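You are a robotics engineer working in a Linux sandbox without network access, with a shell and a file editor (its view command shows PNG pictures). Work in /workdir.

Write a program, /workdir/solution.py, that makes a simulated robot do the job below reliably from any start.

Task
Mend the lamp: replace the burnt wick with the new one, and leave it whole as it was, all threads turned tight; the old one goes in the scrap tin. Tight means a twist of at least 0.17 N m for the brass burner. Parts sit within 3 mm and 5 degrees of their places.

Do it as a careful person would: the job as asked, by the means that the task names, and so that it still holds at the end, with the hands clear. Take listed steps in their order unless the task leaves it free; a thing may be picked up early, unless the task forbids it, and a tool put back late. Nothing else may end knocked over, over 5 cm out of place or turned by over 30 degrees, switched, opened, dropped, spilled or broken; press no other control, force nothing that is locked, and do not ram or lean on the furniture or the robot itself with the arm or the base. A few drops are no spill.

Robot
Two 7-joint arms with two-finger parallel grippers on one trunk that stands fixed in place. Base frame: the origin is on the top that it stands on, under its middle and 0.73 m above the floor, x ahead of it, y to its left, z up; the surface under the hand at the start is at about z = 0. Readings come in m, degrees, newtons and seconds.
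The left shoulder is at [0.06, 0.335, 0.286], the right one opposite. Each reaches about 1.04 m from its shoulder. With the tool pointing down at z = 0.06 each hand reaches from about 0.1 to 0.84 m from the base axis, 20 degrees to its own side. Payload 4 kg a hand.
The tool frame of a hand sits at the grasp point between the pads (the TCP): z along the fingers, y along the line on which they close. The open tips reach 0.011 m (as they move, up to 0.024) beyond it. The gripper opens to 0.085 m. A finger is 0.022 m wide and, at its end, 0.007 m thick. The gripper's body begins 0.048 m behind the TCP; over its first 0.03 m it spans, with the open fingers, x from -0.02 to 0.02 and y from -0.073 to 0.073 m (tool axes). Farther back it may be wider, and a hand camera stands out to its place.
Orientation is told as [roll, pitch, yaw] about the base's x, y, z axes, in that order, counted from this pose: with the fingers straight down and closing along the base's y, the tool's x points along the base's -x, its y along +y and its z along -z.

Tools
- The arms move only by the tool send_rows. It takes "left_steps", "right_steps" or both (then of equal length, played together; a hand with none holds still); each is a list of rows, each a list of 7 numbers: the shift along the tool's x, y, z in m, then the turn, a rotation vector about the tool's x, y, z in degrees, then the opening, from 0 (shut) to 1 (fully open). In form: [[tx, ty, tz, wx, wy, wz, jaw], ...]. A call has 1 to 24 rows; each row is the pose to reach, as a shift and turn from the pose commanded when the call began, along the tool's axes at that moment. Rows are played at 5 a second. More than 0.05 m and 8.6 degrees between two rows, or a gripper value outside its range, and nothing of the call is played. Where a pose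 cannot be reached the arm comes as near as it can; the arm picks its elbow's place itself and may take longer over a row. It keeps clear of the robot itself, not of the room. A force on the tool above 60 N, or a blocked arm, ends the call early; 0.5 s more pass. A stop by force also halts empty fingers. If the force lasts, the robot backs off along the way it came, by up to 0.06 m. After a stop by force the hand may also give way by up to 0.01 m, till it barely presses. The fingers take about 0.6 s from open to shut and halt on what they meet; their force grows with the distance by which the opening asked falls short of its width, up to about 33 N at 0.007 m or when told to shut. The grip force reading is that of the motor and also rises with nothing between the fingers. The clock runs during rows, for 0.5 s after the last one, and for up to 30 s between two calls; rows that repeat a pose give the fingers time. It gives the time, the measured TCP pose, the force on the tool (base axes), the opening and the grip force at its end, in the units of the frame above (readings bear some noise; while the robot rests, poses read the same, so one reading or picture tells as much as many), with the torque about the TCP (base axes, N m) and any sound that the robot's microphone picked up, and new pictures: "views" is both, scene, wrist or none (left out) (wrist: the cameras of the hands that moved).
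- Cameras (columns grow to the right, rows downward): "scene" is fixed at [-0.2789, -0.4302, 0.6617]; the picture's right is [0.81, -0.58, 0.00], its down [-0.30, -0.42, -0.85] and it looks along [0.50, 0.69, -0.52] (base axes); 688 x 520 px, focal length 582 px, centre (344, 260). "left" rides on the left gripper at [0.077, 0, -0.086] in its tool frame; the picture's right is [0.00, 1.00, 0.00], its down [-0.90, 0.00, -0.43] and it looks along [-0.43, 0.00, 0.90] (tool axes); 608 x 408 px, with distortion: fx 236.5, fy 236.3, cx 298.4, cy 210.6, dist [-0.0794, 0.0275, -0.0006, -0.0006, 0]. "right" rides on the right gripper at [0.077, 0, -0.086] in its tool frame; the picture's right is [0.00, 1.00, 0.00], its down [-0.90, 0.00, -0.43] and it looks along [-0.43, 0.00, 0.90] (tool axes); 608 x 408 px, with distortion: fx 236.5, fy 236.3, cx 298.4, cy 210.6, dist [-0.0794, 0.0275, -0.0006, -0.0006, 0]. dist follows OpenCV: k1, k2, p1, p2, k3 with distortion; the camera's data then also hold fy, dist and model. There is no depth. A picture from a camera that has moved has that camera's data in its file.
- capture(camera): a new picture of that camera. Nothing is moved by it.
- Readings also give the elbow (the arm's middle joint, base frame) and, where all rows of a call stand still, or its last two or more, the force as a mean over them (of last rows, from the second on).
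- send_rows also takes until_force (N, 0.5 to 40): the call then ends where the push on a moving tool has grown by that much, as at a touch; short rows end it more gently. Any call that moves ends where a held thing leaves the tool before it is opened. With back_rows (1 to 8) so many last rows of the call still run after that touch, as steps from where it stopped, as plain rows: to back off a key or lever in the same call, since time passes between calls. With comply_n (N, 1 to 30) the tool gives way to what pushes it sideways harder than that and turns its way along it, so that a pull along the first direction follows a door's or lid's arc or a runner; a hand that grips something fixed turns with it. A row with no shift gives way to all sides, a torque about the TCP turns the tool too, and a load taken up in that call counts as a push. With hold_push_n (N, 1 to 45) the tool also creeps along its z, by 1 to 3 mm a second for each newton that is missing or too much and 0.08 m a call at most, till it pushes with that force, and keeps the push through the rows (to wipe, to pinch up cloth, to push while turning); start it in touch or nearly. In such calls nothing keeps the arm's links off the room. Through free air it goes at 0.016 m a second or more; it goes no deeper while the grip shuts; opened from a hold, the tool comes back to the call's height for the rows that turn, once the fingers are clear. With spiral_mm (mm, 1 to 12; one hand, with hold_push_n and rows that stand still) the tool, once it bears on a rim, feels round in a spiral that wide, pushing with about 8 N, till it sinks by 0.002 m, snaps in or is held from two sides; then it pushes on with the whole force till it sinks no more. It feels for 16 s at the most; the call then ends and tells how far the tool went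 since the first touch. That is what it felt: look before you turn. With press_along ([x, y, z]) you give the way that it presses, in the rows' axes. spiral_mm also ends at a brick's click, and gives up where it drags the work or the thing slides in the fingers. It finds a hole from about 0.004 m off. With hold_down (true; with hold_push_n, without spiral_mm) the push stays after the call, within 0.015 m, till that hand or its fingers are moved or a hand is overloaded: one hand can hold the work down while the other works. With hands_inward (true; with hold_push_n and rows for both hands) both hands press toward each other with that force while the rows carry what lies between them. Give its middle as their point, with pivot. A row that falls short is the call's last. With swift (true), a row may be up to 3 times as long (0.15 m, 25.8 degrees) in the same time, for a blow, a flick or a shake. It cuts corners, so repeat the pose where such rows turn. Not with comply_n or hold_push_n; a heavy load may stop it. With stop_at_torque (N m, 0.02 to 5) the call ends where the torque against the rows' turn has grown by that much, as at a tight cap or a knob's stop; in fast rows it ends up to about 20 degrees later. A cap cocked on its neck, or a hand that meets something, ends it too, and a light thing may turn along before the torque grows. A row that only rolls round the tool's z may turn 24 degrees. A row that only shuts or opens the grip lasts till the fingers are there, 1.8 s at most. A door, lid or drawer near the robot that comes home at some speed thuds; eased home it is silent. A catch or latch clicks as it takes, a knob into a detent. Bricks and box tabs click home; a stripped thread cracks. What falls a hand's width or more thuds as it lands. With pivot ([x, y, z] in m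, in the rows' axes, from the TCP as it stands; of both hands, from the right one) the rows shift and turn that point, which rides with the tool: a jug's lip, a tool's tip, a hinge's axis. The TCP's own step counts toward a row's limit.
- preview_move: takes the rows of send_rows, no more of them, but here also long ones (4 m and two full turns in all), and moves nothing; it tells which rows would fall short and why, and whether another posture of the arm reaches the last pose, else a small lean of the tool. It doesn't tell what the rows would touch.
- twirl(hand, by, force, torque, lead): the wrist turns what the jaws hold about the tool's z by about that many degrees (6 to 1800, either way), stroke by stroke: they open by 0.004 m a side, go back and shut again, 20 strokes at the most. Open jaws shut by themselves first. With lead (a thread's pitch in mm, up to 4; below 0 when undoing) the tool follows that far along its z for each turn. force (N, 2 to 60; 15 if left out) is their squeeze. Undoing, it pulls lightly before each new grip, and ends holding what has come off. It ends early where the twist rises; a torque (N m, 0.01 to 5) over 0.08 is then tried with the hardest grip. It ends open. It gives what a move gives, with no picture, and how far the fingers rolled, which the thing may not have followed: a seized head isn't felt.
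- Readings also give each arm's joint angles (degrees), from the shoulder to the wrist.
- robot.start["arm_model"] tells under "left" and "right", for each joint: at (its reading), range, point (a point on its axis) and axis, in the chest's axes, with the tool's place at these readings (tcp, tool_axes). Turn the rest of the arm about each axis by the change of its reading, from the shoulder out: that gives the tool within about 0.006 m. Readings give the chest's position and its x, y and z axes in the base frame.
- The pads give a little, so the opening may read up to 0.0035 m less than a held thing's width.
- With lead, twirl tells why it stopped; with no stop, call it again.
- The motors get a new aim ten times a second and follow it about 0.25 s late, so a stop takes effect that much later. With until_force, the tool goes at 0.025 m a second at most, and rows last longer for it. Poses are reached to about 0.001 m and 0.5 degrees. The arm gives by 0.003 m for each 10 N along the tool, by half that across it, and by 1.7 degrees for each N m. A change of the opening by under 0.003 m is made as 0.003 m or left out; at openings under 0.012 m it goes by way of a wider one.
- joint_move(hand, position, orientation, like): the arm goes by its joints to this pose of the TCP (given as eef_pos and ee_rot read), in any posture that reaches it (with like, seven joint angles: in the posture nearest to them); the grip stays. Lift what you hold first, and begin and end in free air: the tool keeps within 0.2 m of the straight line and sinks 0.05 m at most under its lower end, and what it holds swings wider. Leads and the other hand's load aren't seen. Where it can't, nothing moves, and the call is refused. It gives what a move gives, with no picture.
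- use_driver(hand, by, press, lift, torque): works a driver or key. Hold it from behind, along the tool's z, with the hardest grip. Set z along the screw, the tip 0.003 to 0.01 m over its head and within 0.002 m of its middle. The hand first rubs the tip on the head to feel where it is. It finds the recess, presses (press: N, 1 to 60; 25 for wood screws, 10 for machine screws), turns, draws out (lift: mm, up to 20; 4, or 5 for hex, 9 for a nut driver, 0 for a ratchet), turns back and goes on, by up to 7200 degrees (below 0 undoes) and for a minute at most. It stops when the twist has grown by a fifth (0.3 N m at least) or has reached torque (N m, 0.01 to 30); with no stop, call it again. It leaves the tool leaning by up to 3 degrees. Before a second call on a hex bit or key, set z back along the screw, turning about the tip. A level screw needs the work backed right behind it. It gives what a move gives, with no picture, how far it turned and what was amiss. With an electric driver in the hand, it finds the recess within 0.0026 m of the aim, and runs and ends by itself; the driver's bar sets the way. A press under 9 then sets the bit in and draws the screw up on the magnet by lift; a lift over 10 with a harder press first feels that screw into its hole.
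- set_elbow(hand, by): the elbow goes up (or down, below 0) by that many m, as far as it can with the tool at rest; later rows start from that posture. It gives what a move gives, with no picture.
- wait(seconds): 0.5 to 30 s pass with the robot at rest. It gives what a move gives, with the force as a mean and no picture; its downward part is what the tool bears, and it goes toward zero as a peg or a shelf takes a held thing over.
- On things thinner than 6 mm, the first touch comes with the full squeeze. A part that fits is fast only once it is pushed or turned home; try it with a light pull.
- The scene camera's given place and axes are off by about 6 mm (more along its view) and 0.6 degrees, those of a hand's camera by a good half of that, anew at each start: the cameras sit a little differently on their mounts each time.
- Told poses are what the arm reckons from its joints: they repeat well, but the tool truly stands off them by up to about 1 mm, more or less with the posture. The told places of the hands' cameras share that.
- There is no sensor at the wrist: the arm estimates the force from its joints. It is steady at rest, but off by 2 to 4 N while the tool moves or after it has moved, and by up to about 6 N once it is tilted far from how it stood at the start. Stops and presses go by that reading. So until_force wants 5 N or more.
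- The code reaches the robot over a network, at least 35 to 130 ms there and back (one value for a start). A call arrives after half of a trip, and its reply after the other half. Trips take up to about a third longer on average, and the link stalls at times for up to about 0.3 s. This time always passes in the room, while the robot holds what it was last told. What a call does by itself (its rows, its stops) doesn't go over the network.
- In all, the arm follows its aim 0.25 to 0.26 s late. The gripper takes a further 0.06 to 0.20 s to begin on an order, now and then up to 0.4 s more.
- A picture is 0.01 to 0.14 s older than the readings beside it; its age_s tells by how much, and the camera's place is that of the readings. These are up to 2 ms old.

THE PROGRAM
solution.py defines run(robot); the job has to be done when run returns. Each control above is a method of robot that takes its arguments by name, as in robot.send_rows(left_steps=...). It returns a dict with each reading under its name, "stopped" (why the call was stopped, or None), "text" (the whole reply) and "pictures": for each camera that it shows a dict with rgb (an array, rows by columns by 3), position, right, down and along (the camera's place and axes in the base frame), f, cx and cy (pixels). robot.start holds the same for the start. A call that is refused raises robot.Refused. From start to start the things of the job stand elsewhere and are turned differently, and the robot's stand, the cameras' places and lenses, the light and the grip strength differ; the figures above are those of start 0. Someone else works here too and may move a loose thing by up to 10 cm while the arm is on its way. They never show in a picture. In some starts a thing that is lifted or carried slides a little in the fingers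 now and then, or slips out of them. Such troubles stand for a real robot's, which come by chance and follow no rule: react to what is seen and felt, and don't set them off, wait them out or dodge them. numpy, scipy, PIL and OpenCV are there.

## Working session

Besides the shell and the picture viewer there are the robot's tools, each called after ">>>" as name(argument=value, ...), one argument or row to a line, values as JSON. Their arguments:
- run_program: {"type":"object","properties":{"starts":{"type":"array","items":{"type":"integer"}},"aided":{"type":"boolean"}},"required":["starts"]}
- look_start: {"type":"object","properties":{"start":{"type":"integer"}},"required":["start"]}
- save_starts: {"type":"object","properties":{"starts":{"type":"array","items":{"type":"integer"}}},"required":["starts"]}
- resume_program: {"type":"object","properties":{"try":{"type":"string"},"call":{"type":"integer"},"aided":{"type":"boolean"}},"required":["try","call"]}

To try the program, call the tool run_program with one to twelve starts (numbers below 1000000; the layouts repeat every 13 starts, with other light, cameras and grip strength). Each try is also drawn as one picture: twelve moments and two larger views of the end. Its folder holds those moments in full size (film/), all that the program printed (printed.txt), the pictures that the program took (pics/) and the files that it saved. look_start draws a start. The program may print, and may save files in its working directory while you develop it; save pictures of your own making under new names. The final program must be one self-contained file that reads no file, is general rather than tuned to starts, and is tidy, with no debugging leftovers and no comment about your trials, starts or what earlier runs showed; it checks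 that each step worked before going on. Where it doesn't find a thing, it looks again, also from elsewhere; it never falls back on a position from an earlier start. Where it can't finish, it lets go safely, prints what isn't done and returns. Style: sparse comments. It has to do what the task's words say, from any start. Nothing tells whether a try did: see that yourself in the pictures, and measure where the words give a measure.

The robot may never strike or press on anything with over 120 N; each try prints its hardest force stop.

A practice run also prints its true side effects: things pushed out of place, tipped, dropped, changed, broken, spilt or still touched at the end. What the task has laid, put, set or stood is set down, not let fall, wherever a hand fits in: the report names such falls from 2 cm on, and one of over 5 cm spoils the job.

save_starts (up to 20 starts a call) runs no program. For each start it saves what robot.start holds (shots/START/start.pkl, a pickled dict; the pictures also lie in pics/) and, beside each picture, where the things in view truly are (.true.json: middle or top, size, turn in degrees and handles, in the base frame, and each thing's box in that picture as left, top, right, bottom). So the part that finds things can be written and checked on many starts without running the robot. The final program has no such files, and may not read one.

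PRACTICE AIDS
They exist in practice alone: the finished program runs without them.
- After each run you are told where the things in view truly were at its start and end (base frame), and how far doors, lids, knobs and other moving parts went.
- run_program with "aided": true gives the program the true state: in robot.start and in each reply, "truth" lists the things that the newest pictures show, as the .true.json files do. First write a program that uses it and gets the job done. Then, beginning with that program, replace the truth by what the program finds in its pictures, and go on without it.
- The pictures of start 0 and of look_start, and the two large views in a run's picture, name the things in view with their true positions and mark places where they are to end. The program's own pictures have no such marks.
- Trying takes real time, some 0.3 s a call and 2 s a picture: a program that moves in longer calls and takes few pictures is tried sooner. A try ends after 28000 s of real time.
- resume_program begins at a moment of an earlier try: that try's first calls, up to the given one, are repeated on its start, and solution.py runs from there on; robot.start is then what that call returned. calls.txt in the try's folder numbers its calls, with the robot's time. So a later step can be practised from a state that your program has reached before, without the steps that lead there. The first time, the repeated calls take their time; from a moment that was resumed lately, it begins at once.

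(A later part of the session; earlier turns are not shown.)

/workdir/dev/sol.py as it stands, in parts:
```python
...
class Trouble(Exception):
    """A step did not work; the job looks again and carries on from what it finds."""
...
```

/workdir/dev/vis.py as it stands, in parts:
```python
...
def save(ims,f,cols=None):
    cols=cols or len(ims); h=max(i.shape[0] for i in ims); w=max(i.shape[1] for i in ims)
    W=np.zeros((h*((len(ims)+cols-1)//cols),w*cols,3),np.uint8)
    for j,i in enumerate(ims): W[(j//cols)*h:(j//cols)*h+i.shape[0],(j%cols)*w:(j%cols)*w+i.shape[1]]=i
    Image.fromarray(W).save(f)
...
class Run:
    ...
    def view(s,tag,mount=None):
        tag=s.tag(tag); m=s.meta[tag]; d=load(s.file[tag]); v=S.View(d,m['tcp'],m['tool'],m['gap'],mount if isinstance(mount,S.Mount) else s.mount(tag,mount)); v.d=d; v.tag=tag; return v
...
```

```bash
cd /workdir && cat build.py dev/trace.py dev/lay.py dev/ed.py dev/sec.py dev/truth.py dev/vis.py dev/why.py; python3 build.py dev/trace.py; ls runs | tail -30
```

```text
import glob,sys
src=''.join(open(f).read() for f in sorted(glob.glob('/workdir/src/*.py')))
src=src.rstrip()+'\n'
open('/workdir/dev/sol.py','w').write(src)
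if len(sys.argv)>1:
    extra=''.join('\n\n'+open(f).read() for f in sys.argv[1:] if f!='final')
    open('/workdir/solution.py','w').write(src+extra)
# ---- dev logging only
import pickle as _pk, time as _tm, traceback as _tb, functools as _ft
_T = {"n": 0, "pic": {}, "views": [], "fits": [], "truth": [], "out": None, "clock": 0, "job": None, "replies": [], "states": []}
def _say(*a):
    _T["out"].write(" ".join(str(x) for x in a) + "\n"); _T["out"].flush()
def _r(v, n=4): return np.round(np.array(v, float), n).tolist()
def _b(b): return f"{b.shape.name}@{_r(b.foot)} ax{_r(b.axis,3)}" if isinstance(b, Body) else getattr(b, "name", b)
class _Proxy:
    def __init__(s, robot): s._r = robot; s.start = robot.start; s.Refused = robot.Refused
    def __getattr__(s, name):
        f = getattr(s._r, name)
        def call(**k):
            _T["n"] += 1
            side = k.get("hand") or k.get("camera") or ("left" if "left_steps" in k else "right")
            try: r = f(**k)
            except s.Refused as e:
                _say(f"  [{_T['n']}] {name} {side} REFUSED {e}"); raise
            for c, p in (r.get("pictures") or {}).items(): _T["pic"][id(p)] = (f"{_T['n']:03d}_{c}", p)
            if "truth" in r and r.get("pictures"): _T["truth"].append((_T["n"], r["truth"]))
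            _T["replies"].append((_T["n"], name, k, {a: b for a, b in r.items() if a not in ("pictures", "arm_model")}))
            if name == "capture": _say(f"  [{_T['n']}] capture {side}")
            elif name == "preview_move": _say(f"  [{_T['n']}] preview {side}", r["text"][:300].replace("\n", " | ") if "fall short" in r["text"] else "ok")
            else:
                _T["clock"] = r.get("clock", 0); rows = k.get(side + "_steps")
                o = {a: b for a, b in k.items() if not a.endswith("_steps") and a not in ("hand", "like", "position", "orientation")}
                _say(f"  [{_T['n']}] {_T['clock']:.0f}s {name[:5]} {side[0]}", f"n{len(rows)}" if rows else "", o or "", _r(r[side + "_eef_pos"]), _r(r[side + "_ee_rot"], 1), "F", _r(r[side + "_wrist_force"], 1), "M", _r(r[side + "_moment"], 2), "gap", r[side + "_finger_gap"],
                     ("STOP " + r["stopped"].replace("the force on the tool changed by as much as was asked", "touch").replace("; the commanded pose is now the measured one", "").replace("stopped in ", "")) if r["stopped"] else "", " ".join(l for l in r["text"].split("\n") if "sound" in l.lower() or "rolled" in l.lower() or "heard" in l.lower()))
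            return r
        return call
_vi = View.__init__
def _vinit(self, picture, p, t, gap, mount):
    _vi(self, picture, p, t, gap, mount)
    self.tag = _T["pic"].pop(id(picture), ("?",))[0]
    _T["views"].append(dict(tag=self.tag, tcp=p, tool=t, gap=gap, offset=mount.offset.copy(), place=mount.place, axes=mount.axes))
View.__init__ = _vinit
_fit = fit
def fit(views, body, freedoms=STANDING, others=(), reaches=(8, 8, 6, 4, 3, 2, 2), calibrate=False):
    b, s = _fit(views, body, freedoms, others, reaches, calibrate)
    if reaches != (3, 2, 2): _say("    fit", [v.tag for v in views], _b(b), "moved", _r((b.middle - body.middle) * 1000, 1), f"sup {s:.2f}", ("mount " + str(_r(views[0].mount.offset * 1000, 1))) if calibrate else "")
    j = _T["job"]
    _T["fits"].append(dict(tags=[v.tag for v in views], name=body.shape.name, fitted=[p.name for p in j.scene.fitted], start=(body.foot, body.axis), end=(b.foot, b.axis), support=s, offset=views[0].mount.offset.copy(),
                           others=[(o.shape.name, o.foot, o.axis) for o in others], held=j.held is not None and j.held.shape is body.shape, freedoms=np.array(freedoms), reaches=reaches))
    return b, s
_find = find
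def find(views, ground, shape, avoid, near=None, lying=False):
    s, b = _find(views, ground, shape, avoid, near, lying)
    _say("    find", len(views), _b(b), f"score {s:.2f}", "near" if near is not None else "", "lying" if lying else "")
    return s, b
def _wrap(cls, name):
    f = getattr(cls, name)
    @_ft.wraps(f)
    def g(self, *a, **k):
        t = _tm.process_time()
        _say(f"> {name}", *[_b(x) for x in a if isinstance(x, (Body, Shape))], f"t={_T['clock']:.0f}")
        r = f(self, *a, **k)
        if name == "ways_to_hold": _say("    ways", [(round(float(w[0]), 2), w[1].side[0]) for w in r[:5]], f"cpu {_tm.process_time()-t:.1f}")
        elif isinstance(r, (bool, np.bool_, float)) or name == "on_seat": _say("    ->", name, round(r, 4) if isinstance(r, float) else bool(r))
        return r
    setattr(cls, name, g)
for _n in "survey pick place grasp tighten unscrew fit_on set_down recover finish look_on_lamp calibrate ways_to_hold".split():
    if hasattr(Job, _n): _wrap(Job, _n)
for _n in "on_seat burner_rise shows_in_tin lamp_is_lifted".split():
    if hasattr(Scene, _n): _wrap(Scene, _n)
_ti = Trouble.__init__
def _tinit(self, *a): _ti(self, *a); _say("!! Trouble", *a)
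Trouble.__init__ = _tinit
_ji = Job.__init__
def _jinit(self, *a): _T["job"] = self; _ji(self, *a)
Job.__init__ = _jinit
_step = Job.step
def _jstep(self):
    s = self.scene; g = s.ground; B = lambda b: b and (b.shape.name, b.foot, b.axis)
    _T["states"].append(dict(n=_T["n"], places=[B(b) for b in s.places.values()], missing=[x.name for x in s.missing], fitted=[x.name for x in s.fitted], flags={k: v for k, v in vars(s).items() if isinstance(v, bool)},
        ground={k: np.packbits(getattr(g, k)) for k in ("empty", "covered", "top")}, held=B(self.held), regrip=self.regrip, hand=self.hand and self.hand.side,
        hands=[dict(aim=h.aim, opening=h.opening, mount=dict(vars(h.mount))) for h in self.hands], readings={k: v for k, v in self.hands[0].readings.items() if k not in ("pictures", "truth")}))
    _step(self)
Job.step = _jstep
_run = run
def run(robot):
    _T["out"] = open("trace.txt", "w")
    for c, p in robot.start.get("pictures", {}).items(): _T["pic"][id(p)] = (f"000_{c}", p)
    if "truth" in robot.start: _T["truth"].append((0, robot.start["truth"]))
    try: globals().get("dev_run", _run)(_Proxy(robot))
    except Exception:
        _say(_tb.format_exc()); print(_tb.format_exc()[-600:])
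    finally:
        _pk.dump({k: _T[k] for k in ("views", "fits", "truth", "replies", "states")}, open("log.pkl", "wb"))
        print(f"clock {_T['clock']:.0f} calls {_T['n']} cpu {_tm.process_time():.0f}")
# ---- dev test: lay one part on its side, to practise picking it up
_LAYOUTS = [(.122,.166),(.245,.257),(.13,.139),(.172,.213),(.151,.041),(.176,.165),(.019,-.15),(.208,.181),(.142,.189),(.153,.079),(.328,-.057),(.135,.187),(.141,.033)]
_PLAN = {0: CHIMNEY, 1: BURNER, 2: NEW_WICK, 3: OLD_WICK, 5: CHIMNEY, 7: BURNER, 10: NEW_WICK, 12: BURNER}
_done = []
_place = Job.place
def _lay_place(self, goal):
    lamp = self.scene.places[LAMP].foot
    part = _PLAN.get(int(np.argmin(np.linalg.norm(np.array(_LAYOUTS) - lamp[:2], axis=1))))
    if _done or self.held.shape is not part: return _place(self, goal)
    _done.append(1)
    def lay(part, goal):
        hand = self.hand; body = self.held_body(); hang = hand.position[2] - body.foot[2]
        for a in (-50, 50, -42, 42):
            tool = hand.tool @ turn(np.radians(a) * Y); axis = tool @ self.held.axis
            p = at_height(hand.position, hang * axis[2] + part.radius * .8 + .004)
            c, _ = route_cost(hand.arm, self.room(hand), hand.joints[None], np.array([[hand.position, at_height(p, .1 + hang), p]]), np.array([[hand.tool, tool, tool]]), .05)
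            if c[0] < BLOCKED and hand.can_follow([p], [tool]): break
        hand.move(at_height(p, max(hand.position[2], p[2])), tool); hand.move(p, tool, .01)
        hand.grip(0.08); hand.move(p - .08 * tool[:, 2], tool); hand.robot.wait(seconds=3)
        raise Trouble("laid down for the test")
    self.set_down = lay
    try: _place(self, None)
    finally: del self.set_down
Job.place = _lay_place
def sub(p,a,b,end=None):
    p='/workdir/'+p; s=open(p).read()
    if end is None:
        assert s.count(a)==1,(p,a,s.count(a)); s=s.replace(a,b)
    else:
        i=s.index(a); j=s.index(end,i); s=s[:i]+b+s[j:]
    open(p,'w').write(s)
A,B,C,D,E,F,G,H=('src/'+x+'.py' for x in 'a_head b_shapes c_view d_find e_plan f_hands g_scene h_job'.split())
import sys,re
# python3 dev/sec.py RUN 'start regex' nlines [which]
L=[l.rstrip() for l in open(f'/workdir/runs/{sys.argv[1]}/trace.txt') if 'capture' not in l and not l.rstrip().endswith(' ok')]
idx=[i for i,l in enumerate(L) if re.search(sys.argv[2],l)]
if len(sys.argv)>4: idx=[idx[int(sys.argv[4])]]
n=int(sys.argv[3])
for i in idx:
    for l in (L[i:i+n] if n>0 else L[max(i+n,0):i+1]):
        l=re.sub(r' M \[[^\]]*\]','',l).replace('send_ ','').replace("{'until_force': ",'{').replace('0.','.').replace(', ',' ')
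        l=re.sub(r'\((left|right) hand\): ','',l); print(re.sub(' +',' ',l)[:170])
    print('--')
import pickle,sys
L=pickle.load(open(sys.argv[1]+'/log.pkl','rb')); prev={}
for n,t in L['truth']:
    for o in t:
        if len(sys.argv)>2 and not any(a in o['name'] for a in sys.argv[2:]): continue
        cur=(o.get('centre',o.get('top')),o.get('yaw'),o.get('tilt'))
        if cur!=prev.get(o['name']): print(n,o['name'],cur)
        prev[o['name']]=cur
import numpy as np, cv2, json, glob
from PIL import Image
from scipy.spatial.transform import Rotation as Rot
def load(f):
    d=json.load(open(f[:-3]+'json')); d['rgb']=np.array(Image.open(f).convert('RGB')); return d
def proj(d,P,off=np.zeros(6)):
    Rc=np.array([d['right'],d['down'],d['along']]); X=(np.asarray(P)-np.array(d['position']))@Rc.T
    X=(X-off[:3])@Rot.from_rotvec(off[3:]).as_matrix()
    x,y=X[...,0]/X[...,2],X[...,1]/X[...,2]; k1,k2,p1,p2,_=d.get('dist',[0]*5); r=x*x+y*y; s=1+k1*r+k2*r*r
    return np.stack([d['f']*(x*s+2*p1*x*y+p2*(r+2*x*x))+d['cx'],d.get('fy',d['f'])*(y*s+p1*(r+2*y*y)+2*p2*x*y)+d['cy']],-1)
def circ(c,z,r,n=90):
    a=np.linspace(0,2*np.pi,n,endpoint=False); return np.stack([c[0]+r*np.cos(a),c[1]+r*np.sin(a),0*a+z],-1)
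def crop(d,box,k,pts=()):
    x0,y0,x1,y1=box; im=cv2.resize(d['rgb'][y0:y1,x0:x1],None,fx=k,fy=k,interpolation=cv2.INTER_CUBIC)
    for uv,col in pts:
        for u,v in uv:
            if np.isfinite(u) and abs(u)<5000 and abs(v)<5000: cv2.circle(im,(int((u-x0+.5)*k),int((v-y0+.5)*k)),1,col,-1)
    return im
def save(ims,f,cols=None):
    cols=cols or len(ims); h=max(i.shape[0] for i in ims); w=max(i.shape[1] for i in ims)
    W=np.zeros((h*((len(ims)+cols-1)//cols),w*cols,3),np.uint8)
    for j,i in enumerate(ims): W[(j//cols)*h:(j//cols)*h+i.shape[0],(j%cols)*w:(j%cols)*w+i.shape[1]]=i
    Image.fromarray(W).save(f)
import sol as S
CAMR=np.array([[0,1,0],[-0.9026,0,-0.4305],[-0.4305,0,0.9026]]).T
def mkview(f,gap,mount):
    d=load(f); A=np.array([d['right'],d['down'],d['along']]).T; R=A@CAMR.T
    v=S.View(d,np.array(d['position'])-R@[0.077,0,-0.086],R,gap,M(mount)); v.d=d; v.f=f; return v
def overlay(v,bodies,k=3,pad=25,reach=2,others=(),mask=False):
    pts=[];al=[]
    for b in bodies:
        for e in b.shape.edges:
            P,n,f,s=S.trace(v,b,e,[o for o in list(bodies)+list(others) if o is not b],reach)
            uv=v.project(P); al.append(uv); ok=(s>2.5)&(np.abs(f-np.sum(uv*n,-1))<1)
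            pts+= [(uv[ok],(0,255,0)),(uv[~ok],(255,0,255))]
    al=np.concatenate(al)
    if len(al)==0: al=np.array([[0,0],[600,400]])
    lo=np.maximum(al.min(0)-pad,0).astype(int); hi=np.minimum(al.max(0)+pad,[608,408]).astype(int)
    d=v.d
    if mask:
        d=dict(d); im=d['rgb'].copy(); e=cv2.morphologyEx((v.open>.5).astype(np.uint8),cv2.MORPH_GRADIENT,np.ones((2,2),np.uint8))>0; im[e]=(255,255,0); d['rgb']=im
    return crop(d,(*lo,*hi),k,pts)
def dims(obs,shape,lock=(),reach=2):
    "obs: list of (view, body, others); returns the shape with re-estimated measures"
    out=[]
    for i,e in enumerate(shape.edges):
        kind,m,sh=e; m=np.array(m); J=[];r=[];w=[]
        for v,b,o in obs:
            b=S.replace(b,shape=shape)
            P,n,f,s=S.trace(v,b,e,o,reach)
            if not len(P): continue
            F=S.frame_along(b.axis); loc=(P-b.foot)@F; rad=S.unit(loc*[1,1,0])@F.T
            g=lambda D:np.sum((v.project(P+1e-4*D)-v.project(P))*n,-1)/1e-4
            ax=b.axis+0*rad
            if kind=='rim': j=[g(ax),g(rad)]
            elif kind=='ball': j=[g(ax),g(rad*np.hypot(loc[:,0],loc[:,1])[:,None]/m[1]),g(ax*(loc[:,2:]-m[0])/m[2])]
            else:
                t=((loc[:,2]-m[0])/(m[1]-m[0]))[:,None]; j=[0*t[:,0],0*t[:,0],g(rad*(1-t)),g(rad*t)]
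            J.append(np.array(j).T); r.append(f-np.sum(v.project(P)*n,-1)); w.append(np.minimum(s/10,1)**2)
        J,r,w=map(np.concatenate,(J,r,w))
        if i in lock: J[:,0]=0
        x=np.zeros(len(m))
        for sc in (1,.5,.5):
            W=w/(1+((r-J@x)/sc)**2)**2; x=np.linalg.solve((J.T*W)@J+np.eye(len(m))*1e5,(J.T*W)@r)
        res=r-J@x
        out.append(((kind,tuple(float(a) for a in np.round(m+x,5)),sh),len(r),float(np.mean((np.abs(res)<.7)&(w>.06)).round(2)),float(np.median(np.abs(res[w>.06])).round(2))))
    return S.replace(shape,edges=tuple(o[0] for o in out)),out
def M(m):
    if isinstance(m,S.Mount): return m
    o=S.Mount(); o.offset=m; return o
def logview(e,mount):
    mount=M(mount)
    v=S.View(e[1],e[2],e[3],e[4],mount); v.d=e[1]; return v
def maskim(v):
    im=v.d['rgb'].copy(); e=cv2.morphologyEx((v.open>.5).astype(np.uint8),cv2.MORPH_GRADIENT,np.ones((2,2),np.uint8))>0; im[e]=(255,255,0); return im
import pickle
def startview(i,side):
    st=pickle.load(open(f'/workdir/shots/{i}/start.pkl','rb')); p=st['pictures'][side]
    T=Rot.from_euler('xyz',st[side+'_ee_rot'],degrees=True).as_matrix()@S.DOWN
    v=S.View(p,np.array(st[side+'_eef_pos']),T,.085,S.Mount()); v.d=p; return v
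def classim(v):
    c=v.colours; col=dict(table=(0,0,160),glass=(0,255,90),red=(255,0,0),brass=(255,200,0),floor=(110,0,110),pale=(200,200,200),dark=(0,90,90))
    return np.clip(sum(c[k][...,None]*np.array(col[k]) for k in col),0,255).astype(np.uint8)
import os
class Run:
    "a traced try: .view(tag), .fits, .truth(n)"
    def __init__(s,name):
        s.dir=name if '/' in name else '/workdir/runs/'+name; s.L=pickle.load(open(s.dir+'/log.pkl','rb')); s.fits=s.L['fits']
        files=sorted((f for f in os.listdir(s.dir+'/pics') if f.endswith('png') and not f.startswith('000')),key=lambda f:int(f.split('_')[0]))
        tags=[f"{n:03d}_{k['camera']}" for n,name,k,r in s.L['replies'] if name=='capture']
        s.file={t:s.dir+'/pics/'+f for t,f in zip(tags,files)}; s.file.update({f'000_{c}':f'{s.dir}/pics/000_{c}.png' for c in ('left','right')})
        s.meta={v['tag']:v for v in s.L['views']}
    def tag(s,n): return n if isinstance(n,str) else [t for t in s.meta if int(t.split('_')[0])==n][0]
    def view(s,tag,mount=None):
        tag=s.tag(tag); m=s.meta[tag]; d=load(s.file[tag]); v=S.View(d,m['tcp'],m['tool'],m['gap'],mount if isinstance(mount,S.Mount) else s.mount(tag,mount)); v.d=d; v.tag=tag; return v
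    def mount(s,tag,offset=None):
        m=s.meta[s.tag(tag)]; o=S.Mount(load(s.file[s.tag(tag)]),m['tcp'],m['tool']); o.place=m.get('place',o.place); o.axes=m.get('axes',o.axes); o.offset=(m['offset'] if offset is None else offset).copy(); return o
    def job(s,n):
        "the Job as it was at the last step that began at or before call n"
        st=[x for x in s.L['states'] if x['n']<=n][-1]; B=lambda b:b and (S.Body(S.TIN,b[1]+[-.06,0,.013],S.X) if b[0]=='tin' and b[2][2]>.9 else S.Body(SH[b[0]],b[1],b[2]))
        class Rb:
            start=st['readings']; Refused=RuntimeError
            def capture(self,camera): return {'pictures':{camera:load(s.file['000_'+camera])}}
        j=S.Job(Rb()); c=j.scene; c.places={SH[b[0]]:B(b) for b in st['places']}; c.missing=[SH[x] for x in st['missing']]; c.fitted=[SH[x] for x in st['fitted']]; vars(c).update(st['flags'])
        for k,v in st['ground'].items(): a=getattr(c.ground,k); a[:]=np.unpackbits(v)[:a.size].reshape(a.shape)
        c.ground.settle(c.posts()); j.held=B(st['held']); j.regrip=st['regrip']
        for h,d in zip(j.hands,st['hands']):
            h.aim,h.opening=d['aim'],d['opening']; vars(h.mount).update(d['mount'])
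            if h.side==st['hand']: j.hand=h
        return j
    def final_mount(s,side): return [f['offset'] for f in s.fits if f['tags'][0].endswith(side)][-1].copy()
    def truth(s,n):
        out={}
        for k,t in s.L['truth']:
            if k<=n: out.update({o['name']:o for o in t})
        return out
SH={x.name:x for x in (S.LAMP,S.TIN,S.NEW_WICK,S.OLD_WICK,S.BURNER,S.CHIMNEY)}
def fitbody(f,which='end'):
    sh=S.stacked([SH[n] for n in f['fitted']]) if f['name']=='lamp' else SH[f['name']]
    return S.Body(sh,*f[which])
from vis import *
np.set_printoptions(linewidth=200,suppress=True,precision=3)
def parts(arm,room,q,gap):
    c,r,tcp,tool=arm.balls(q,gap)
    d=np.array([S.rod_distance(c,rod)-r for rod in room.rods]); d[0,:,-7:]=1
    d=d[:,0]; i,j=np.unravel_index(d.argmin(),d.shape); th=(room.distance(c,tcp)-r)[0]; g=(room.ground.distance(c)-r)[0]
    x,y,z=c[0].T
    un=np.array([np.where(z+r>.68,.44,.58)-x-r,x-r+.18,.52-abs(y)-r]); jl=np.minimum(q-arm.limits[:,0],arm.limits[:,1]-q)[0]
    return f"robot {d.min():.3f}(rod{i},ball{j}) things {th.min():.3f}(ball{th.argmin()}{' ground' if g.min()==th.min() else ''}) table {(z-r)[4:].min():.3f} joint{jl.argmin()} {jl.min():.2f} unseen{un.min(1).argmin()} {un.min():.3f} elbow {z[-4]:.2f} q {np.degrees(q[0]).round()}"
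def why(j,part,body,pitches=(0,15,-15,28,-28),stroke=0,top=3):
    tools,tcps,against=S.grips(part,body,pitches); stops=S.approach(body,tcps,tools)
    for hand in j.hands:
        high,index=hand.arm.postures(stops[:,0],tools)
        if not len(high): print(hand.side,'no postures'); continue
        room=j.room(hand,without=part); axes=np.repeat(tools[index][:,None],3,1)
        worst,low=S.route_cost(hand.arm,room,high,stops[index],axes,part.width+.03); q2=low
        w=worst.copy()
        if stroke:
            tw,q2=S.route_cost(hand.arm,room,low,stops[index][:,[2,2]],np.stack([tools[index],tools[index]@S.turn(np.radians(stroke)*S.Z)],1),.085); w=np.maximum(w,tw)
        for k in np.argsort(w)[:top]:
            print(hand.side,f'{w[k]:.2f} ({worst[k]:.2f})',Rot.from_matrix(tools[index[k]]@S.DOWN).as_euler('xyz',degrees=True).round())
            for nm,q in (('high',high),('low',low),('end',q2))[:3 if stroke else 2]: print('   ',nm,parts(hand.arm,room,q[k:k+1],part.width+.03))
if __name__=='__main__':
    j=Run('020_start19').job(999); why(j,S.BURNER,j.scene.body(S.BURNER),(0,),-120,2)
    print(); j=Run('020_start21').job(999); why(j,S.NEW_WICK,j.scene.body(S.NEW_WICK),top=2)
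    print(); j=Run('020_start24').job(999); why(j,S.BURNER,j.scene.body(S.BURNER),top=2)
019_start1
019_start12
019_start2
019_start5
019_start7
019_start9
020_start13
020_start14
020_start15
020_start16
020_start17
020_start18
020_start19
020_start20
020_start21
020_start22
020_start23
020_start24
021_start19
021_start21
021_start22
021_start24
021_start26
021_start27
021_start28
021_start29
021_start31
021_start33
021_start36
021_start38
```

```bash
cd /workdir
python3 dev/sec.py 021_start19 '> place' 30 0; python3 dev/truth.py runs/021_start19 chimney | head -30; cat runs/021_start19/printed.txt | head -20
```

```text
> place t=107
 [55] 108s l n1 [.0191 -.1497 .3138] [.1 -.2 165.1] F [1.1 -.6 -.8] gap .0356
 fit ['056_left'] chimney@[.019 -.1498 .1873] ax[.005 .001 1.0] moved [.5 -.0 -.1] sup .74
 fit ['056_left'] chimney@[.0189 -.1498 .1865] ax[.001 .002 1.0] moved [.1 .1 -.9] sup .77
 [57] 110s l n4 [.0625 -.1085 .3136] [.1 -.2 165.1] F [.8 -1.1 1.1] gap .0356
 [58] 112s l n7 [.1069 -.0671 .2011] [.0 -.2 165.1] F [1.0 -.6 2.6] gap .0353
 [59] 114s l n4 [.1285 -.124 .2014] [.1 .1 165.1] F [.8 -.8 .5] gap .0353
 [60] 115s l n4 [.1498 -.18 .1613] [.2 .2 165.1] F [1.2 -1.0 -.8] gap .0353
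> set_down chimney t=115
 fit ['061_left'] chimney@[.1507 -.1807 .0348] ax[-.001 .004 1.0] moved [.7 -.2 -.1] sup .61
 fit ['061_left'] chimney@[.1506 -.1806 .0337] ax[-.007 .006 1.0] moved [.2 .0 -1.3] sup .78
 [62] 116s l n1 [.1498 -.1801 .1613] [.2 .2 165.1] F [.9 -.9 -1.1] gap .0353
 [63] 118s l n8 {6} [.1499 -.1804 .132] [.2 .2 165.1] F [.3 -.8 .9] gap .0353
 [64] 120s l n15 {6} [.1499 -.1802 .1278] [.1 .2 165.1] F [1.1 .6 2.4] gap .0353 STOP row 9 touch; the commanded pose now lies on the row's line as far along as the tool 
 [65] 121s l n1 [.1499 -.1802 .1276] [.1 .2 165.1] F [1.1 .3 2.2] gap .0476
 [66] 122s l n4 [.15 -.1801 .1903] [.1 .2 165.1] F [.0 -1.3 1.3] gap .0476
 fit ['067_left'] chimney@[.1502 -.1804 .0] ax[.0 -.0 1.0] moved [-.6 .2 .0] sup .57
> unscrew t=122
> grasp burner t=122
> ways_to_hold burner burner@[.0188 -.15 .1121] ax[-.001 .001 1.0] t=122
 ways [(.18 'l') (.19 'l') (.28 'l') (.31 'l') (.34 'l')] cpu .2
 [68] 124s l n5 [.1501 -.1799 .3602] [.1 .2 165.1] F [1.5 -1.1 2.6] gap .0476
 [69] 127s joint l [.3001 .1122 .4205] [.1 -.2 179.9] F [.8 -.9 1.2] gap .0476
 [70] 136s joint l [.0186 -.1502 .36] [.0 -.3 -44.9] F [2.9 .0 1.9] gap .0476
 [72] 137s l n1 [.0186 -.1502 .36] [.0 -.3 -44.8] F [2.7 .0 1.9] gap .0683
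 [74] 139s l n4 [.0185 -.1496 .2008] [.0 -.3 -44.9] F [.4 .1 1.9] gap .0683
> calibrate lamp t=139
 [77] 141s l n9 [.0183 -.1496 .201] [.2 -.3 -11.2] F [.9 -.2 1.9] gap .0683
 [79] 144s l n9 [.018 -.15 .2007] [-.1 -.2 -44.7] F [1.2 -1.0 1.5] gap .0683
 [81] 146s l n9 [.0185 -.1498 .2011] [-.3 -.2 2.1] F [1.3 -1.0 -.1] gap .0683
--
0 glass chimney ([0.019, -0.15, 0.203], 45.0, 0)
52 glass chimney ([0.019, -0.15, 0.215], 45.0, 0)
56 glass chimney ([0.019, -0.15, 0.261], 45.0, 0)
61 glass chimney ([0.15, -0.18, 0.109], 39.0, 0)
67 glass chimney ([0.15, -0.18, 0.075], 39.0, 0)
319 glass chimney ([0.15, -0.181, 0.075], 45.0, 0)
324 glass chimney ([0.06, -0.151, 0.226], 45.0, 1)
340 glass chimney ([0.077, -0.15, 0.229], 46.0, 15)
362 glass chimney ([0.078, -0.15, 0.229], 46.0, 15)
393 glass chimney ([0.078, -0.15, 0.229], 46.0, 16)
398 glass chimney ([0.15, -0.075, 0.079], 46.0, 12)
405 glass chimney ([0.151, -0.074, 0.112], 46.0, 12)
410 glass chimney ([0.148, -0.074, 0.078], 45.0, 10)
417 glass chimney ([0.148, -0.074, 0.113], 45.0, 10)
422 glass chimney ([0.148, -0.075, 0.078], 45.0, 10)
429 glass chimney ([0.148, -0.074, 0.113], 45.0, 10)
434 glass chimney ([0.148, -0.074, 0.078], 45.0, 10)
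441 glass chimney ([0.149, -0.073, 0.112], 45.0, 10)
446 glass chimney ([0.148, -0.075, 0.078], 45.0, 10)
453 glass chimney ([0.148, -0.075, 0.113], 45.0, 10)
458 glass chimney ([0.148, -0.074, 0.078], 45.0, 10)
465 glass chimney ([0.149, -0.073, 0.112], 45.0, 10)
470 glass chimney ([0.148, -0.074, 0.078], 45.0, 10)
477 glass chimney ([0.148, -0.074, 0.112], 45.0, 10)
482 glass chimney ([0.147, -0.075, 0.078], 45.0, 10)
489 glass chimney ([0.147, -0.075, 0.112], 45.0, 10)
494 glass chimney ([0.147, -0.076, 0.078], 45.0, 10)
501 glass chimney ([0.147, -0.075, 0.112], 45.0, 10)
506 glass chimney ([0.147, -0.075, 0.078], 45.0, 10)
513 glass chimney ([0.147, -0.076, 0.112], 45.0, 10)
Trying again: not where it was: chimney
Trying again: the chimney does not go on
Trying again: the chimney did not come to rest
Trying again: the chimney did not come to rest
Trying again: the chimney did not come to rest
Trying again: the chimney did not come to rest
Trying again: the chimney did not come to rest
Trying again: the chimney did not come to rest
Trying again: the chimney did not come to rest
Trying again: the chimney did not come to rest
Trying again: the chimney did not come to rest
Trying again: the chimney did not come to rest
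Trying again: the chimney did not come to rest
Trying again: the chimney did not come to rest
Trying again: the chimney did not come to rest
Trying again: the chimney did not come to rest
Trying again: the chimney did not come to rest
Trying again: the chimney did not come to rest
Trying again: the chimney did not come to rest
Trying again: the chimney did not come to rest
```

```bash
cd /workdir && python3 dev/sec.py 021_start19 '\[31[89]\]' 34 0; python3 - <<'E'
import sys; sys.path.insert(0,'dev')
from vis import *
R=Run('021_start19')
ims=[]
for n in (56,319,324,340,362,398):
    v=R.view(n); ims.append(v.d['rgb'])
save(ims,'tmp/a.png',3)
E
```

```text
 [318] 552s l n2 [.1503 -.1803 .1622] [.1 .0 -.1] F [1.6 -.9 2.1] gap .0344
 fit ['319_left'] chimney@[.15 -.1801 .0358] ax[-.0 -.002 1.0] moved [.0 .0 .0] sup .12
 fit ['319_left'] chimney@[.1412 -.1801 .0365] ax[.046 -.002 .999] moved [-5.3 -.0 .6] sup .15
 [320] 553s l n3 [.1393 -.1399 .1623] [-.3 -.1 -.1] F [3.3 -2.2 4.6] gap .0344
 [321] 554s l n3 [.1285 -.0994 .1622] [-.4 -.1 -.1] F [1.1 -3.2 4.0] gap .0344
 [322] 557s l n8 [.0942 -.1243 .3134] [.0 .0 -.1] F [1.4 -1.5 -.4] gap .0344
 [323] 558s l n3 [.061 -.1505 .3131] [.1 .0 -.1] F [.9 -1.6 1.4] gap .0344
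> fit_on chimney t=558
 fit ['324_left'] chimney@[.0606 -.1503 .1867] ax[.001 -.002 1.0] moved [-.0 -.0 .0] sup .18
 fit ['324_left'] chimney@[.0599 -.1503 .1881] ax[.0 -.002 1.0] moved [-.7 .0 1.4] sup .18
 fit ['324_left'] lamp@[.0185 -.1496 .0] ax[.003 -.001 1.0] moved [.1 .7 .0] sup .95
 [325] 559s l n3 [.0198 -.1498 .3133] [-.1 -.6 -.1] F [3.7 -1.7 1.2] gap .0344
 [326] 560s l n10 {6} [.0193 -.1496 .308] [.0 -.2 -.1] F [2.0 -.2 2.8] gap .0344 STOP row 4 touch; the commanded pose now lies on the row's line as far along as the tool 
 [327] 562s l n24 {6} [.0195 -.1497 .308] [.0 -.2 -.1] F [1.6 -.2 3.1] gap .0344 STOP row 5 touch; the commanded pose now lies on the row's line as far along as the tool 
 [328] 563s l n1 [.0198 -.1493 .3117] [.0 .0 -.1] F [.5 -.3 .7] gap .0344
 [329] 563s l n1 {6} [.0203 -.1502 .3116] [.0 .0 -.1] F [.3 .1 1.3] gap .0344
 [330] 565s l n24 {6} [.0201 -.1498 .3078] [.0 .0 -.1] F [.3 -.8 2.9] gap .0344 STOP row 7 touch; the commanded pose now lies on the row's line as far along as the tool g
 [331] 566s l n1 [.0203 -.1498 .3121] [.0 .0 -.1] F [1.1 -.8 1.4] gap .0344
 [332] 567s l n1 {6} [.0199 -.1506 .3115] [.3 .3 -.1] F [1.5 -.9 1.2] gap .0344
 [333] 569s l n24 {6} [.0194 -.1503 .3076] [.2 -.1 -.1] F [1.1 -.8 2.1] gap .0344 STOP row 8 touch; the commanded pose now lies on the row's line as far along as the tool
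 [334] 570s l n1 [.0191 -.1509 .3119] [.6 .2 -.1] F [.2 -1.0 1.2] gap .0344
 [335] 570s l n1 {6} [.0195 -.1496 .3115] [.2 .3 -.1] F [1.4 -2.0 1.6] gap .0344
 [336] 572s l n24 {6} [.0195 -.1501 .3076] [.2 .3 -.1] F [2.2 -1.1 2.6] gap .0344 STOP row 7 touch; the commanded pose now lies on the row's line as far along as the tool
 [337] 573s l n1 [.0192 -.15 .3119] [.2 .5 -.1] F [.7 -.4 1.2] gap .0344
 [338] 574s l n1 [.0192 -.15 .3129] [.2 .5 -.1] F [.9 -.3 .9] gap .0344
 [339] 575s l n3 [.0607 -.1502 .3133] [.2 .5 -.1] F [.6 -.5 1.2] gap .0344
 fit ['340_left'] chimney@[.0594 -.1498 .1869] ax[.009 -.004 1.0] moved [.1 -.0 .0] sup .05
 fit ['340_left'] chimney@[.0597 -.1498 .1914] ax[-.011 -.004 1.0] moved [-1.1 -.0 4.5] sup .14
 fit ['340_left'] lamp@[.0192 -.15 .0] ax[.002 -.001 1.0] moved [.4 -.3 .0] sup .94
 [341] 576s l n3 [.0204 -.1501 .3134] [.2 .5 -.1] F [1.0 -1.3 1.2] gap .0344
 [342] 578s l n10 {6} [.02 -.1501 .3078] [.3 .5 -.1] F [.8 -1.0 3.1] gap .0344 STOP row 4 touch; the commanded pose now lies on the row's line as far along as the tool go
 [343] 579s l n24 {6} [.0199 -.15 .3078] [.2 .4 -.1] F [1.0 -1.5 2.3] gap .0344 STOP row 5 touch; the commanded pose now lies on the row's line as far along as the tool g
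 [344] 580s l n1 [.0208 -.1497 .3122] [.2 .5 -.1] F [-.2 -1.6 -.4] gap .0344
 [345] 581s l n1 {6} [.0231 -.1509 .3118] [.2 .5 -.1] F [.6 -1.3 -.5] gap .0344
--
```

View /workdir/tmp/a.png

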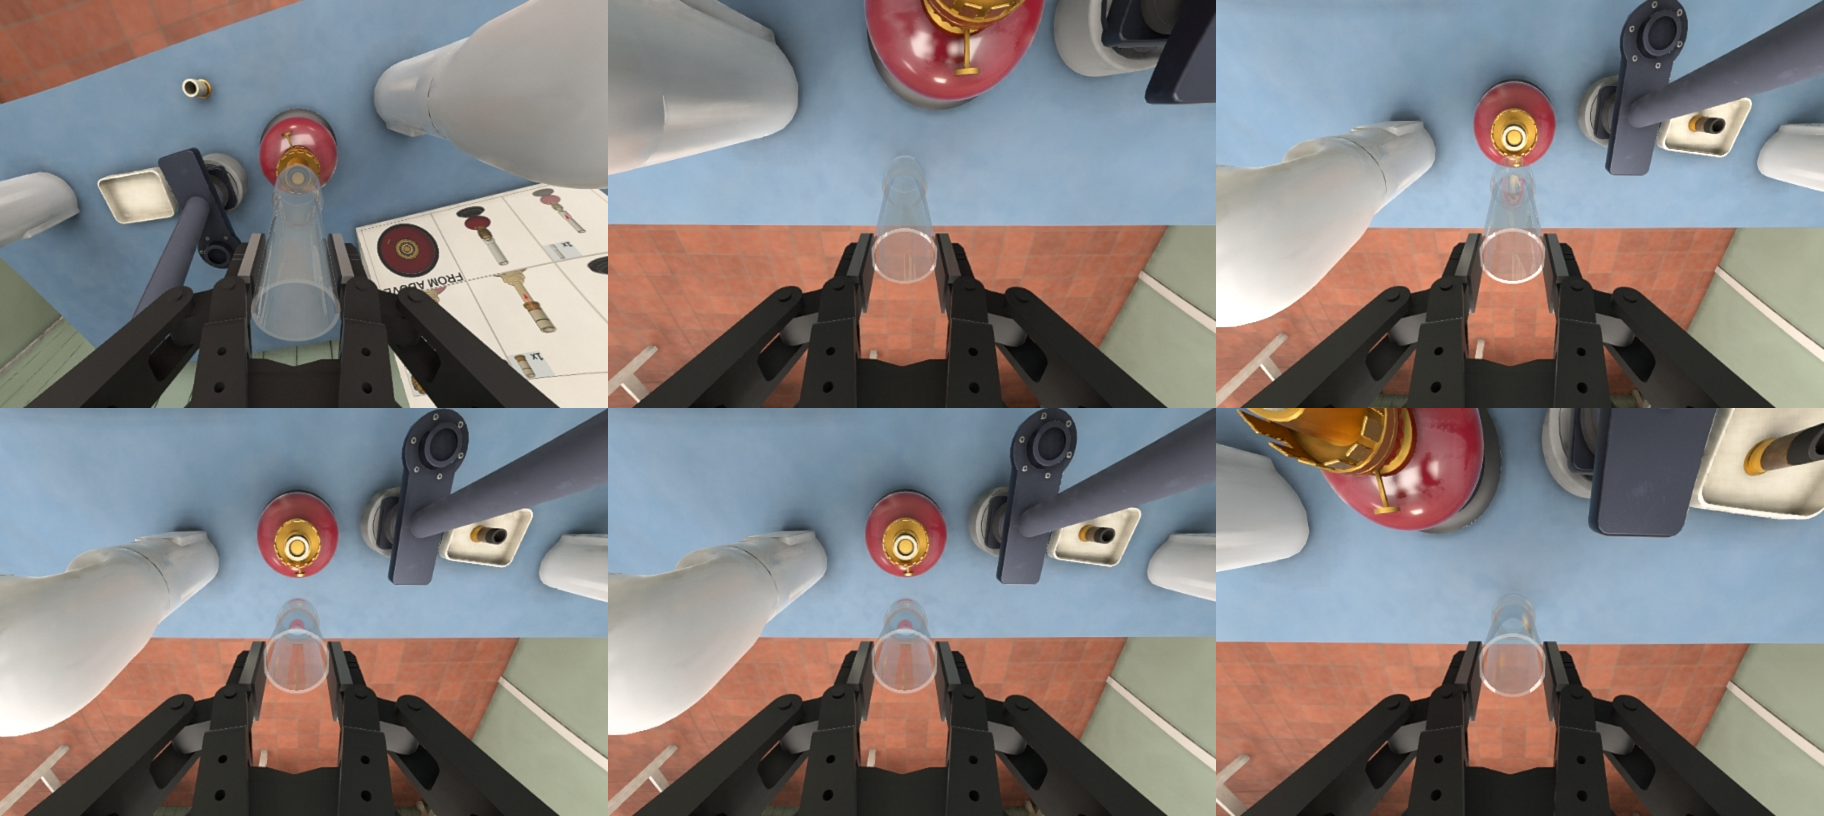

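```bash
cd /workdir && for s in 26 31; do grep -E "fit .*chimney|find .*chimney|Trouble" runs/021_start$s/trace.txt | sed -e 's/0\././g; s/, / /g' | cut -c1-130 | head -22; python3 dev/truth.py runs/021_start$s chimney | head -12; done; cat dev/t19.py
```

```text
    fit ['052_right'] chimney@[.1222 .1664 .1868] ax[-.001 -.002 1.0] moved [.0 .5 -.2] sup .70 
    fit ['052_right'] chimney@[.1219 .1653 .1864] ax[-.0 .002 1.0] moved [-.2 -.3 -.6] sup .74 
!! Trouble laid down for the test
    fit ['070_right'] chimney@[.1215 .1673 .128] ax[.008 -.004 1.0] moved [-.3 .2 -.0] sup .07 
    find 6 chimney@[.2399 .1453 .0] ax[.0 .0 1.0] score .75  
    find 6 chimney@[.324 .1078 .02] ax[-.866 .5 .0] score .63  lying
    fit ['314_right'] chimney@[.2391 .1473 .0] ax[-.0 -.0 1.0] moved [-.8 1.9 .0] sup .20 
    find 1 chimney@[.2432 .1582 .0] ax[.0 .0 1.0] score .43 near 
    fit ['314_right'] chimney@[.2457 .1573 .0] ax[-.0 -.0 1.0] moved [2.5 -.9 .0] sup .11 
!! Trouble the chimney is not to be seen
    fit ['322_right'] chimney@[.122 .167 .128] ax[.002 .002 1.0] moved [.2 -.0 -.0] sup .05 
    find 6 chimney@[.2399 .1406 .0] ax[.0 .0 1.0] score .81  
    find 6 chimney@[.324 .1031 .02] ax[-.866 .5 .0] score .66  lying
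    fit ['348_left' '351_left' '355_left'] chimney@[.2382 .14 .0] ax[-.0 -.0 1.0] moved [-1.7 -.5 .0] sup .09 mount [.0 .0 .0 .0 .
    find 1 chimney@[.248 .1343 .0] ax[.0 .0 1.0] score .20 near 
!! Trouble the chimney is not to be seen
    fit ['364_left'] chimney@[.1218 .1708 .1279] ax[.006 .002 1.0] moved [-.1 -.2 -.0] sup .07 
    find 6 chimney@[.2399 .1406 .0] ax[.0 .0 1.0] score .81  
    find 6 chimney@[.324 .1031 .02] ax[-.866 .5 .0] score .64  lying
    fit ['390_right'] chimney@[.2411 .1422 -.0] ax[-.0 -.0 1.0] moved [1.2 1.6 -.0] sup .09 
    find 1 chimney@[.2862 .1487 .0] ax[.0 .0 1.0] score .35 near 
    fit ['390_right'] chimney@[.2872 .1503 .0] ax[.0 .0 1.0] moved [1.0 1.6 .0] sup .08 
0 glass chimney ([0.122, 0.166, 0.203], -65.0, 0)
48 glass chimney ([0.122, 0.166, 0.215], -65.0, 0)
52 glass chimney ([0.122, 0.165, 0.261], -65.0, 0)
68 glass chimney ([0.257, 0.146, 0.02], 58.0, 92)
139 glass chimney ([0.257, 0.146, 0.02], 57.0, 92)
257 glass chimney ([0.257, 0.145, 0.02], 57.0, 92)
290 glass chimney ([0.257, 0.144, 0.02], 57.0, 92)
    fit ['054_right'] chimney@[.1768 .1648 .1875] ax[.001 -.001 1.0] moved [.1 .0 -.0] sup .80 
    fit ['054_right'] chimney@[.1749 .1578 .1856] ax[.008 .031 .999] moved [-1.3 -4.6 -1.9] sup .58 
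!! Trouble laid down for the test
    fit ['072_right'] chimney@[.1767 .1652 .1281] ax[-.002 -.005 1.0] moved [.1 -.3 .1] sup .18 
    find 6 chimney@[.3307 .1071 .0] ax[.0 .0 1.0] score .81  
    find 6 chimney@[.2969 .0108 .02] ax[.259 .966 .0] score 1.04  lying
!! Trouble the burner has moved
!! Trouble not where it was: burner
    fit ['346_left'] chimney@[.2982 .0132 .0208] ax[.294 .956 -.014] moved [3.9 1.7 -.2] sup .32 
    find 1 chimney@[.2955 .0237 .02] ax[.259 .966 .0] score .14 near lying
!! Trouble the chimney is not to be seen
    fit ['354_left'] chimney@[.1763 .1643 .128] ax[.002 .001 1.0] moved [-.2 -.2 -.0] sup .12 
    find 6 chimney@[.3307 .1119 .0] ax[.0 .0 1.0] score .82  
    find 6 chimney@[.2969 .0108 .02] ax[.259 .966 .0] score 1.04  lying
    fit ['381_left'] chimney@[.2991 .0125 .0207] ax[.294 .956 -.012] moved [4.8 1.0 -.2] sup .34 
    find 1 chimney@[.2955 .0237 .02] ax[.259 .966 .0] score .15 near lying
!! Trouble the chimney is not to be seen
    fit ['389_left'] chimney@[.1763 .1646 .128] ax[-.0 .001 1.0] moved [-.3 -.2 .0] sup .07 
    find 6 chimney@[.3307 .1119 .0] ax[.0 .0 1.0] score .83  
    find 6 chimney@[.3357 .1557 .02] ax[-.259 -.966 .0] score 1.04  lying
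    fit ['415_right'] chimney@[.3389 .1568 .0224] ax[-.276 -.961 -.026] moved [1.9 1.5 .4] sup .39 
    find 1 chimney@[.3003 .0237 .02] ax[.259 .966 .0] score .12 near lying
0 glass chimney ([0.176, 0.165, 0.203], -95.0, 0)
50 glass chimney ([0.176, 0.165, 0.216], -95.0, 0)
54 glass chimney ([0.177, 0.165, 0.262], -94.0, 0)
70 glass chimney ([0.315, 0.086, 0.02], -14.0, 92)
458 glass chimney ([0.285, -0.012, 0.297], -13.0, 92)
463 glass chimney ([0.375, 0.06, 0.11], 50.0, 0)
469 glass chimney ([0.374, 0.06, 0.075], 50.0, 0)
492 glass chimney ([0.375, 0.06, 0.11], 50.0, 0)
497 glass chimney ([0.218, 0.165, 0.262], -85.0, 0)
506 glass chimney ([0.177, 0.165, 0.203], -86.0, 0)
from vis import *
import sys
# per-edge support of every part, by situation
acc={}
for r in sys.argv[1:]:
    R=Run(r); last=None
    for f in R.fits:
        if len(f['tags'])>1 or f['name']=='tin': continue
        key=(f['tags'][0],f['name'])
        if key==last: continue
        last=key
        v=R.view(f['tags'][0],f['offset']); b=fitbody(f)
        oth=[S.Body(SH[o[0]],o[1],o[2]) for o in f['others']]
        sit='held' if f['held'] else 'seat' if b.foot[2]>.1 else 'table'
        if f['name']=='lamp': sit=','.join(x[:3] for x in f['fitted'])+(' near' if v.tool_position[2]<.17 else '')
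        row=[]
        for e in b.shape.edges:
            P,n,fo,s=S.trace(v,b,e,oth,2); d=fo-np.sum(v.project(P)*n,-1); ok=(s>2.5)&(np.abs(d)<1)
            row.append((len(P),ok.sum(),np.sum(d[ok])))
        acc.setdefault((f['name'],sit),[]).append((np.array(row),f['support']))
for k in sorted(acc):
    a=np.sum([x[0] for x in acc[k]],0); n=len(acc[k]); su=[x[1] for x in acc[k]]
    print(k,n,f'sup {min(su):.2f}/{np.median(su):.2f}',' '.join(f"{x[0]/n:.0f}:{x[1]/max(x[0],1):.2f}({x[2]/max(x[1],1):+.1f})" for x in a))
```

```bash
cd /workdir && python3 dev/t19.py 021_start21 021_start22 021_start24 021_start27 021_start33 021_start38 | grep -v lamp; python3 - <<'E'
import sys; sys.path.insert(0,'dev')
from vis import *
ims=[]
for r,ns in (('021_start26',(68,314,348)),('021_start31',(70,346,415))):
    R=Run(r)
    for n in ns: ims.append(R.view(n).d['rgb'])
save(ims,'tmp/a.png',3)
E
```

```text
('burner', 'held') 22 sup 0.60/0.69 48:0.55(+0.2) 48:0.98(+0.0) 24:0.46(+0.1) 24:0.70(+0.2) 20:0.69(-0.1) 15:0.63(+0.2)
('burner', 'seat') 87 sup 0.15/0.52 35:0.49(+0.0) 31:0.58(+0.1) 40:0.34(-0.0) 24:0.69(+0.2) 37:0.43(-0.1) 27:0.30(-0.0)
('burner', 'table') 15 sup 0.59/0.67 48:0.80(+0.2) 48:1.00(-0.0) 45:0.48(+0.1) 24:0.70(+0.1) 40:0.53(-0.0) 29:0.51(+0.2)
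('chimney', 'held') 24 sup 0.56/0.74 29:0.94(+0.0) 34:0.92(+0.0) 48:0.58(+0.1) 9:0.18(+0.2) 24:0.71(-0.3)
('chimney', 'seat') 7 sup 0.11/0.74 48:0.87(+0.1) 48:0.87(-0.1) 0:0.00(+0.0) 24:0.27(+0.2) 18:0.25(-0.3)
('chimney', 'table') 22 sup 0.41/0.58 47:0.97(+0.1) 47:0.96(-0.0) 48:0.12(-0.1) 24:0.11(+0.3) 24:0.39(-0.5)
('new wick', 'held') 12 sup 0.69/0.77 27:0.56(-0.2) 44:0.99(+0.2) 0:0.00(+0.0) 15:0.78(+0.2) 22:0.64(-0.1)
('new wick', 'seat') 15 sup 0.20/0.70 48:0.80(-0.1) 48:0.83(+0.2) 24:0.14(+0.0) 28:0.69(+0.1) 32:0.35(-0.1)
('new wick', 'table') 19 sup 0.00/0.85 48:0.69(-0.2) 48:0.89(+0.2) 20:0.79(-0.1) 25:0.52(+0.2) 35:0.76(-0.2)
('old wick', 'held') 13 sup 0.62/0.71 27:0.56(+0.1) 44:0.94(-0.1) 0:0.00(+0.0) 12:0.65(+0.4) 20:0.53(+0.0)
```

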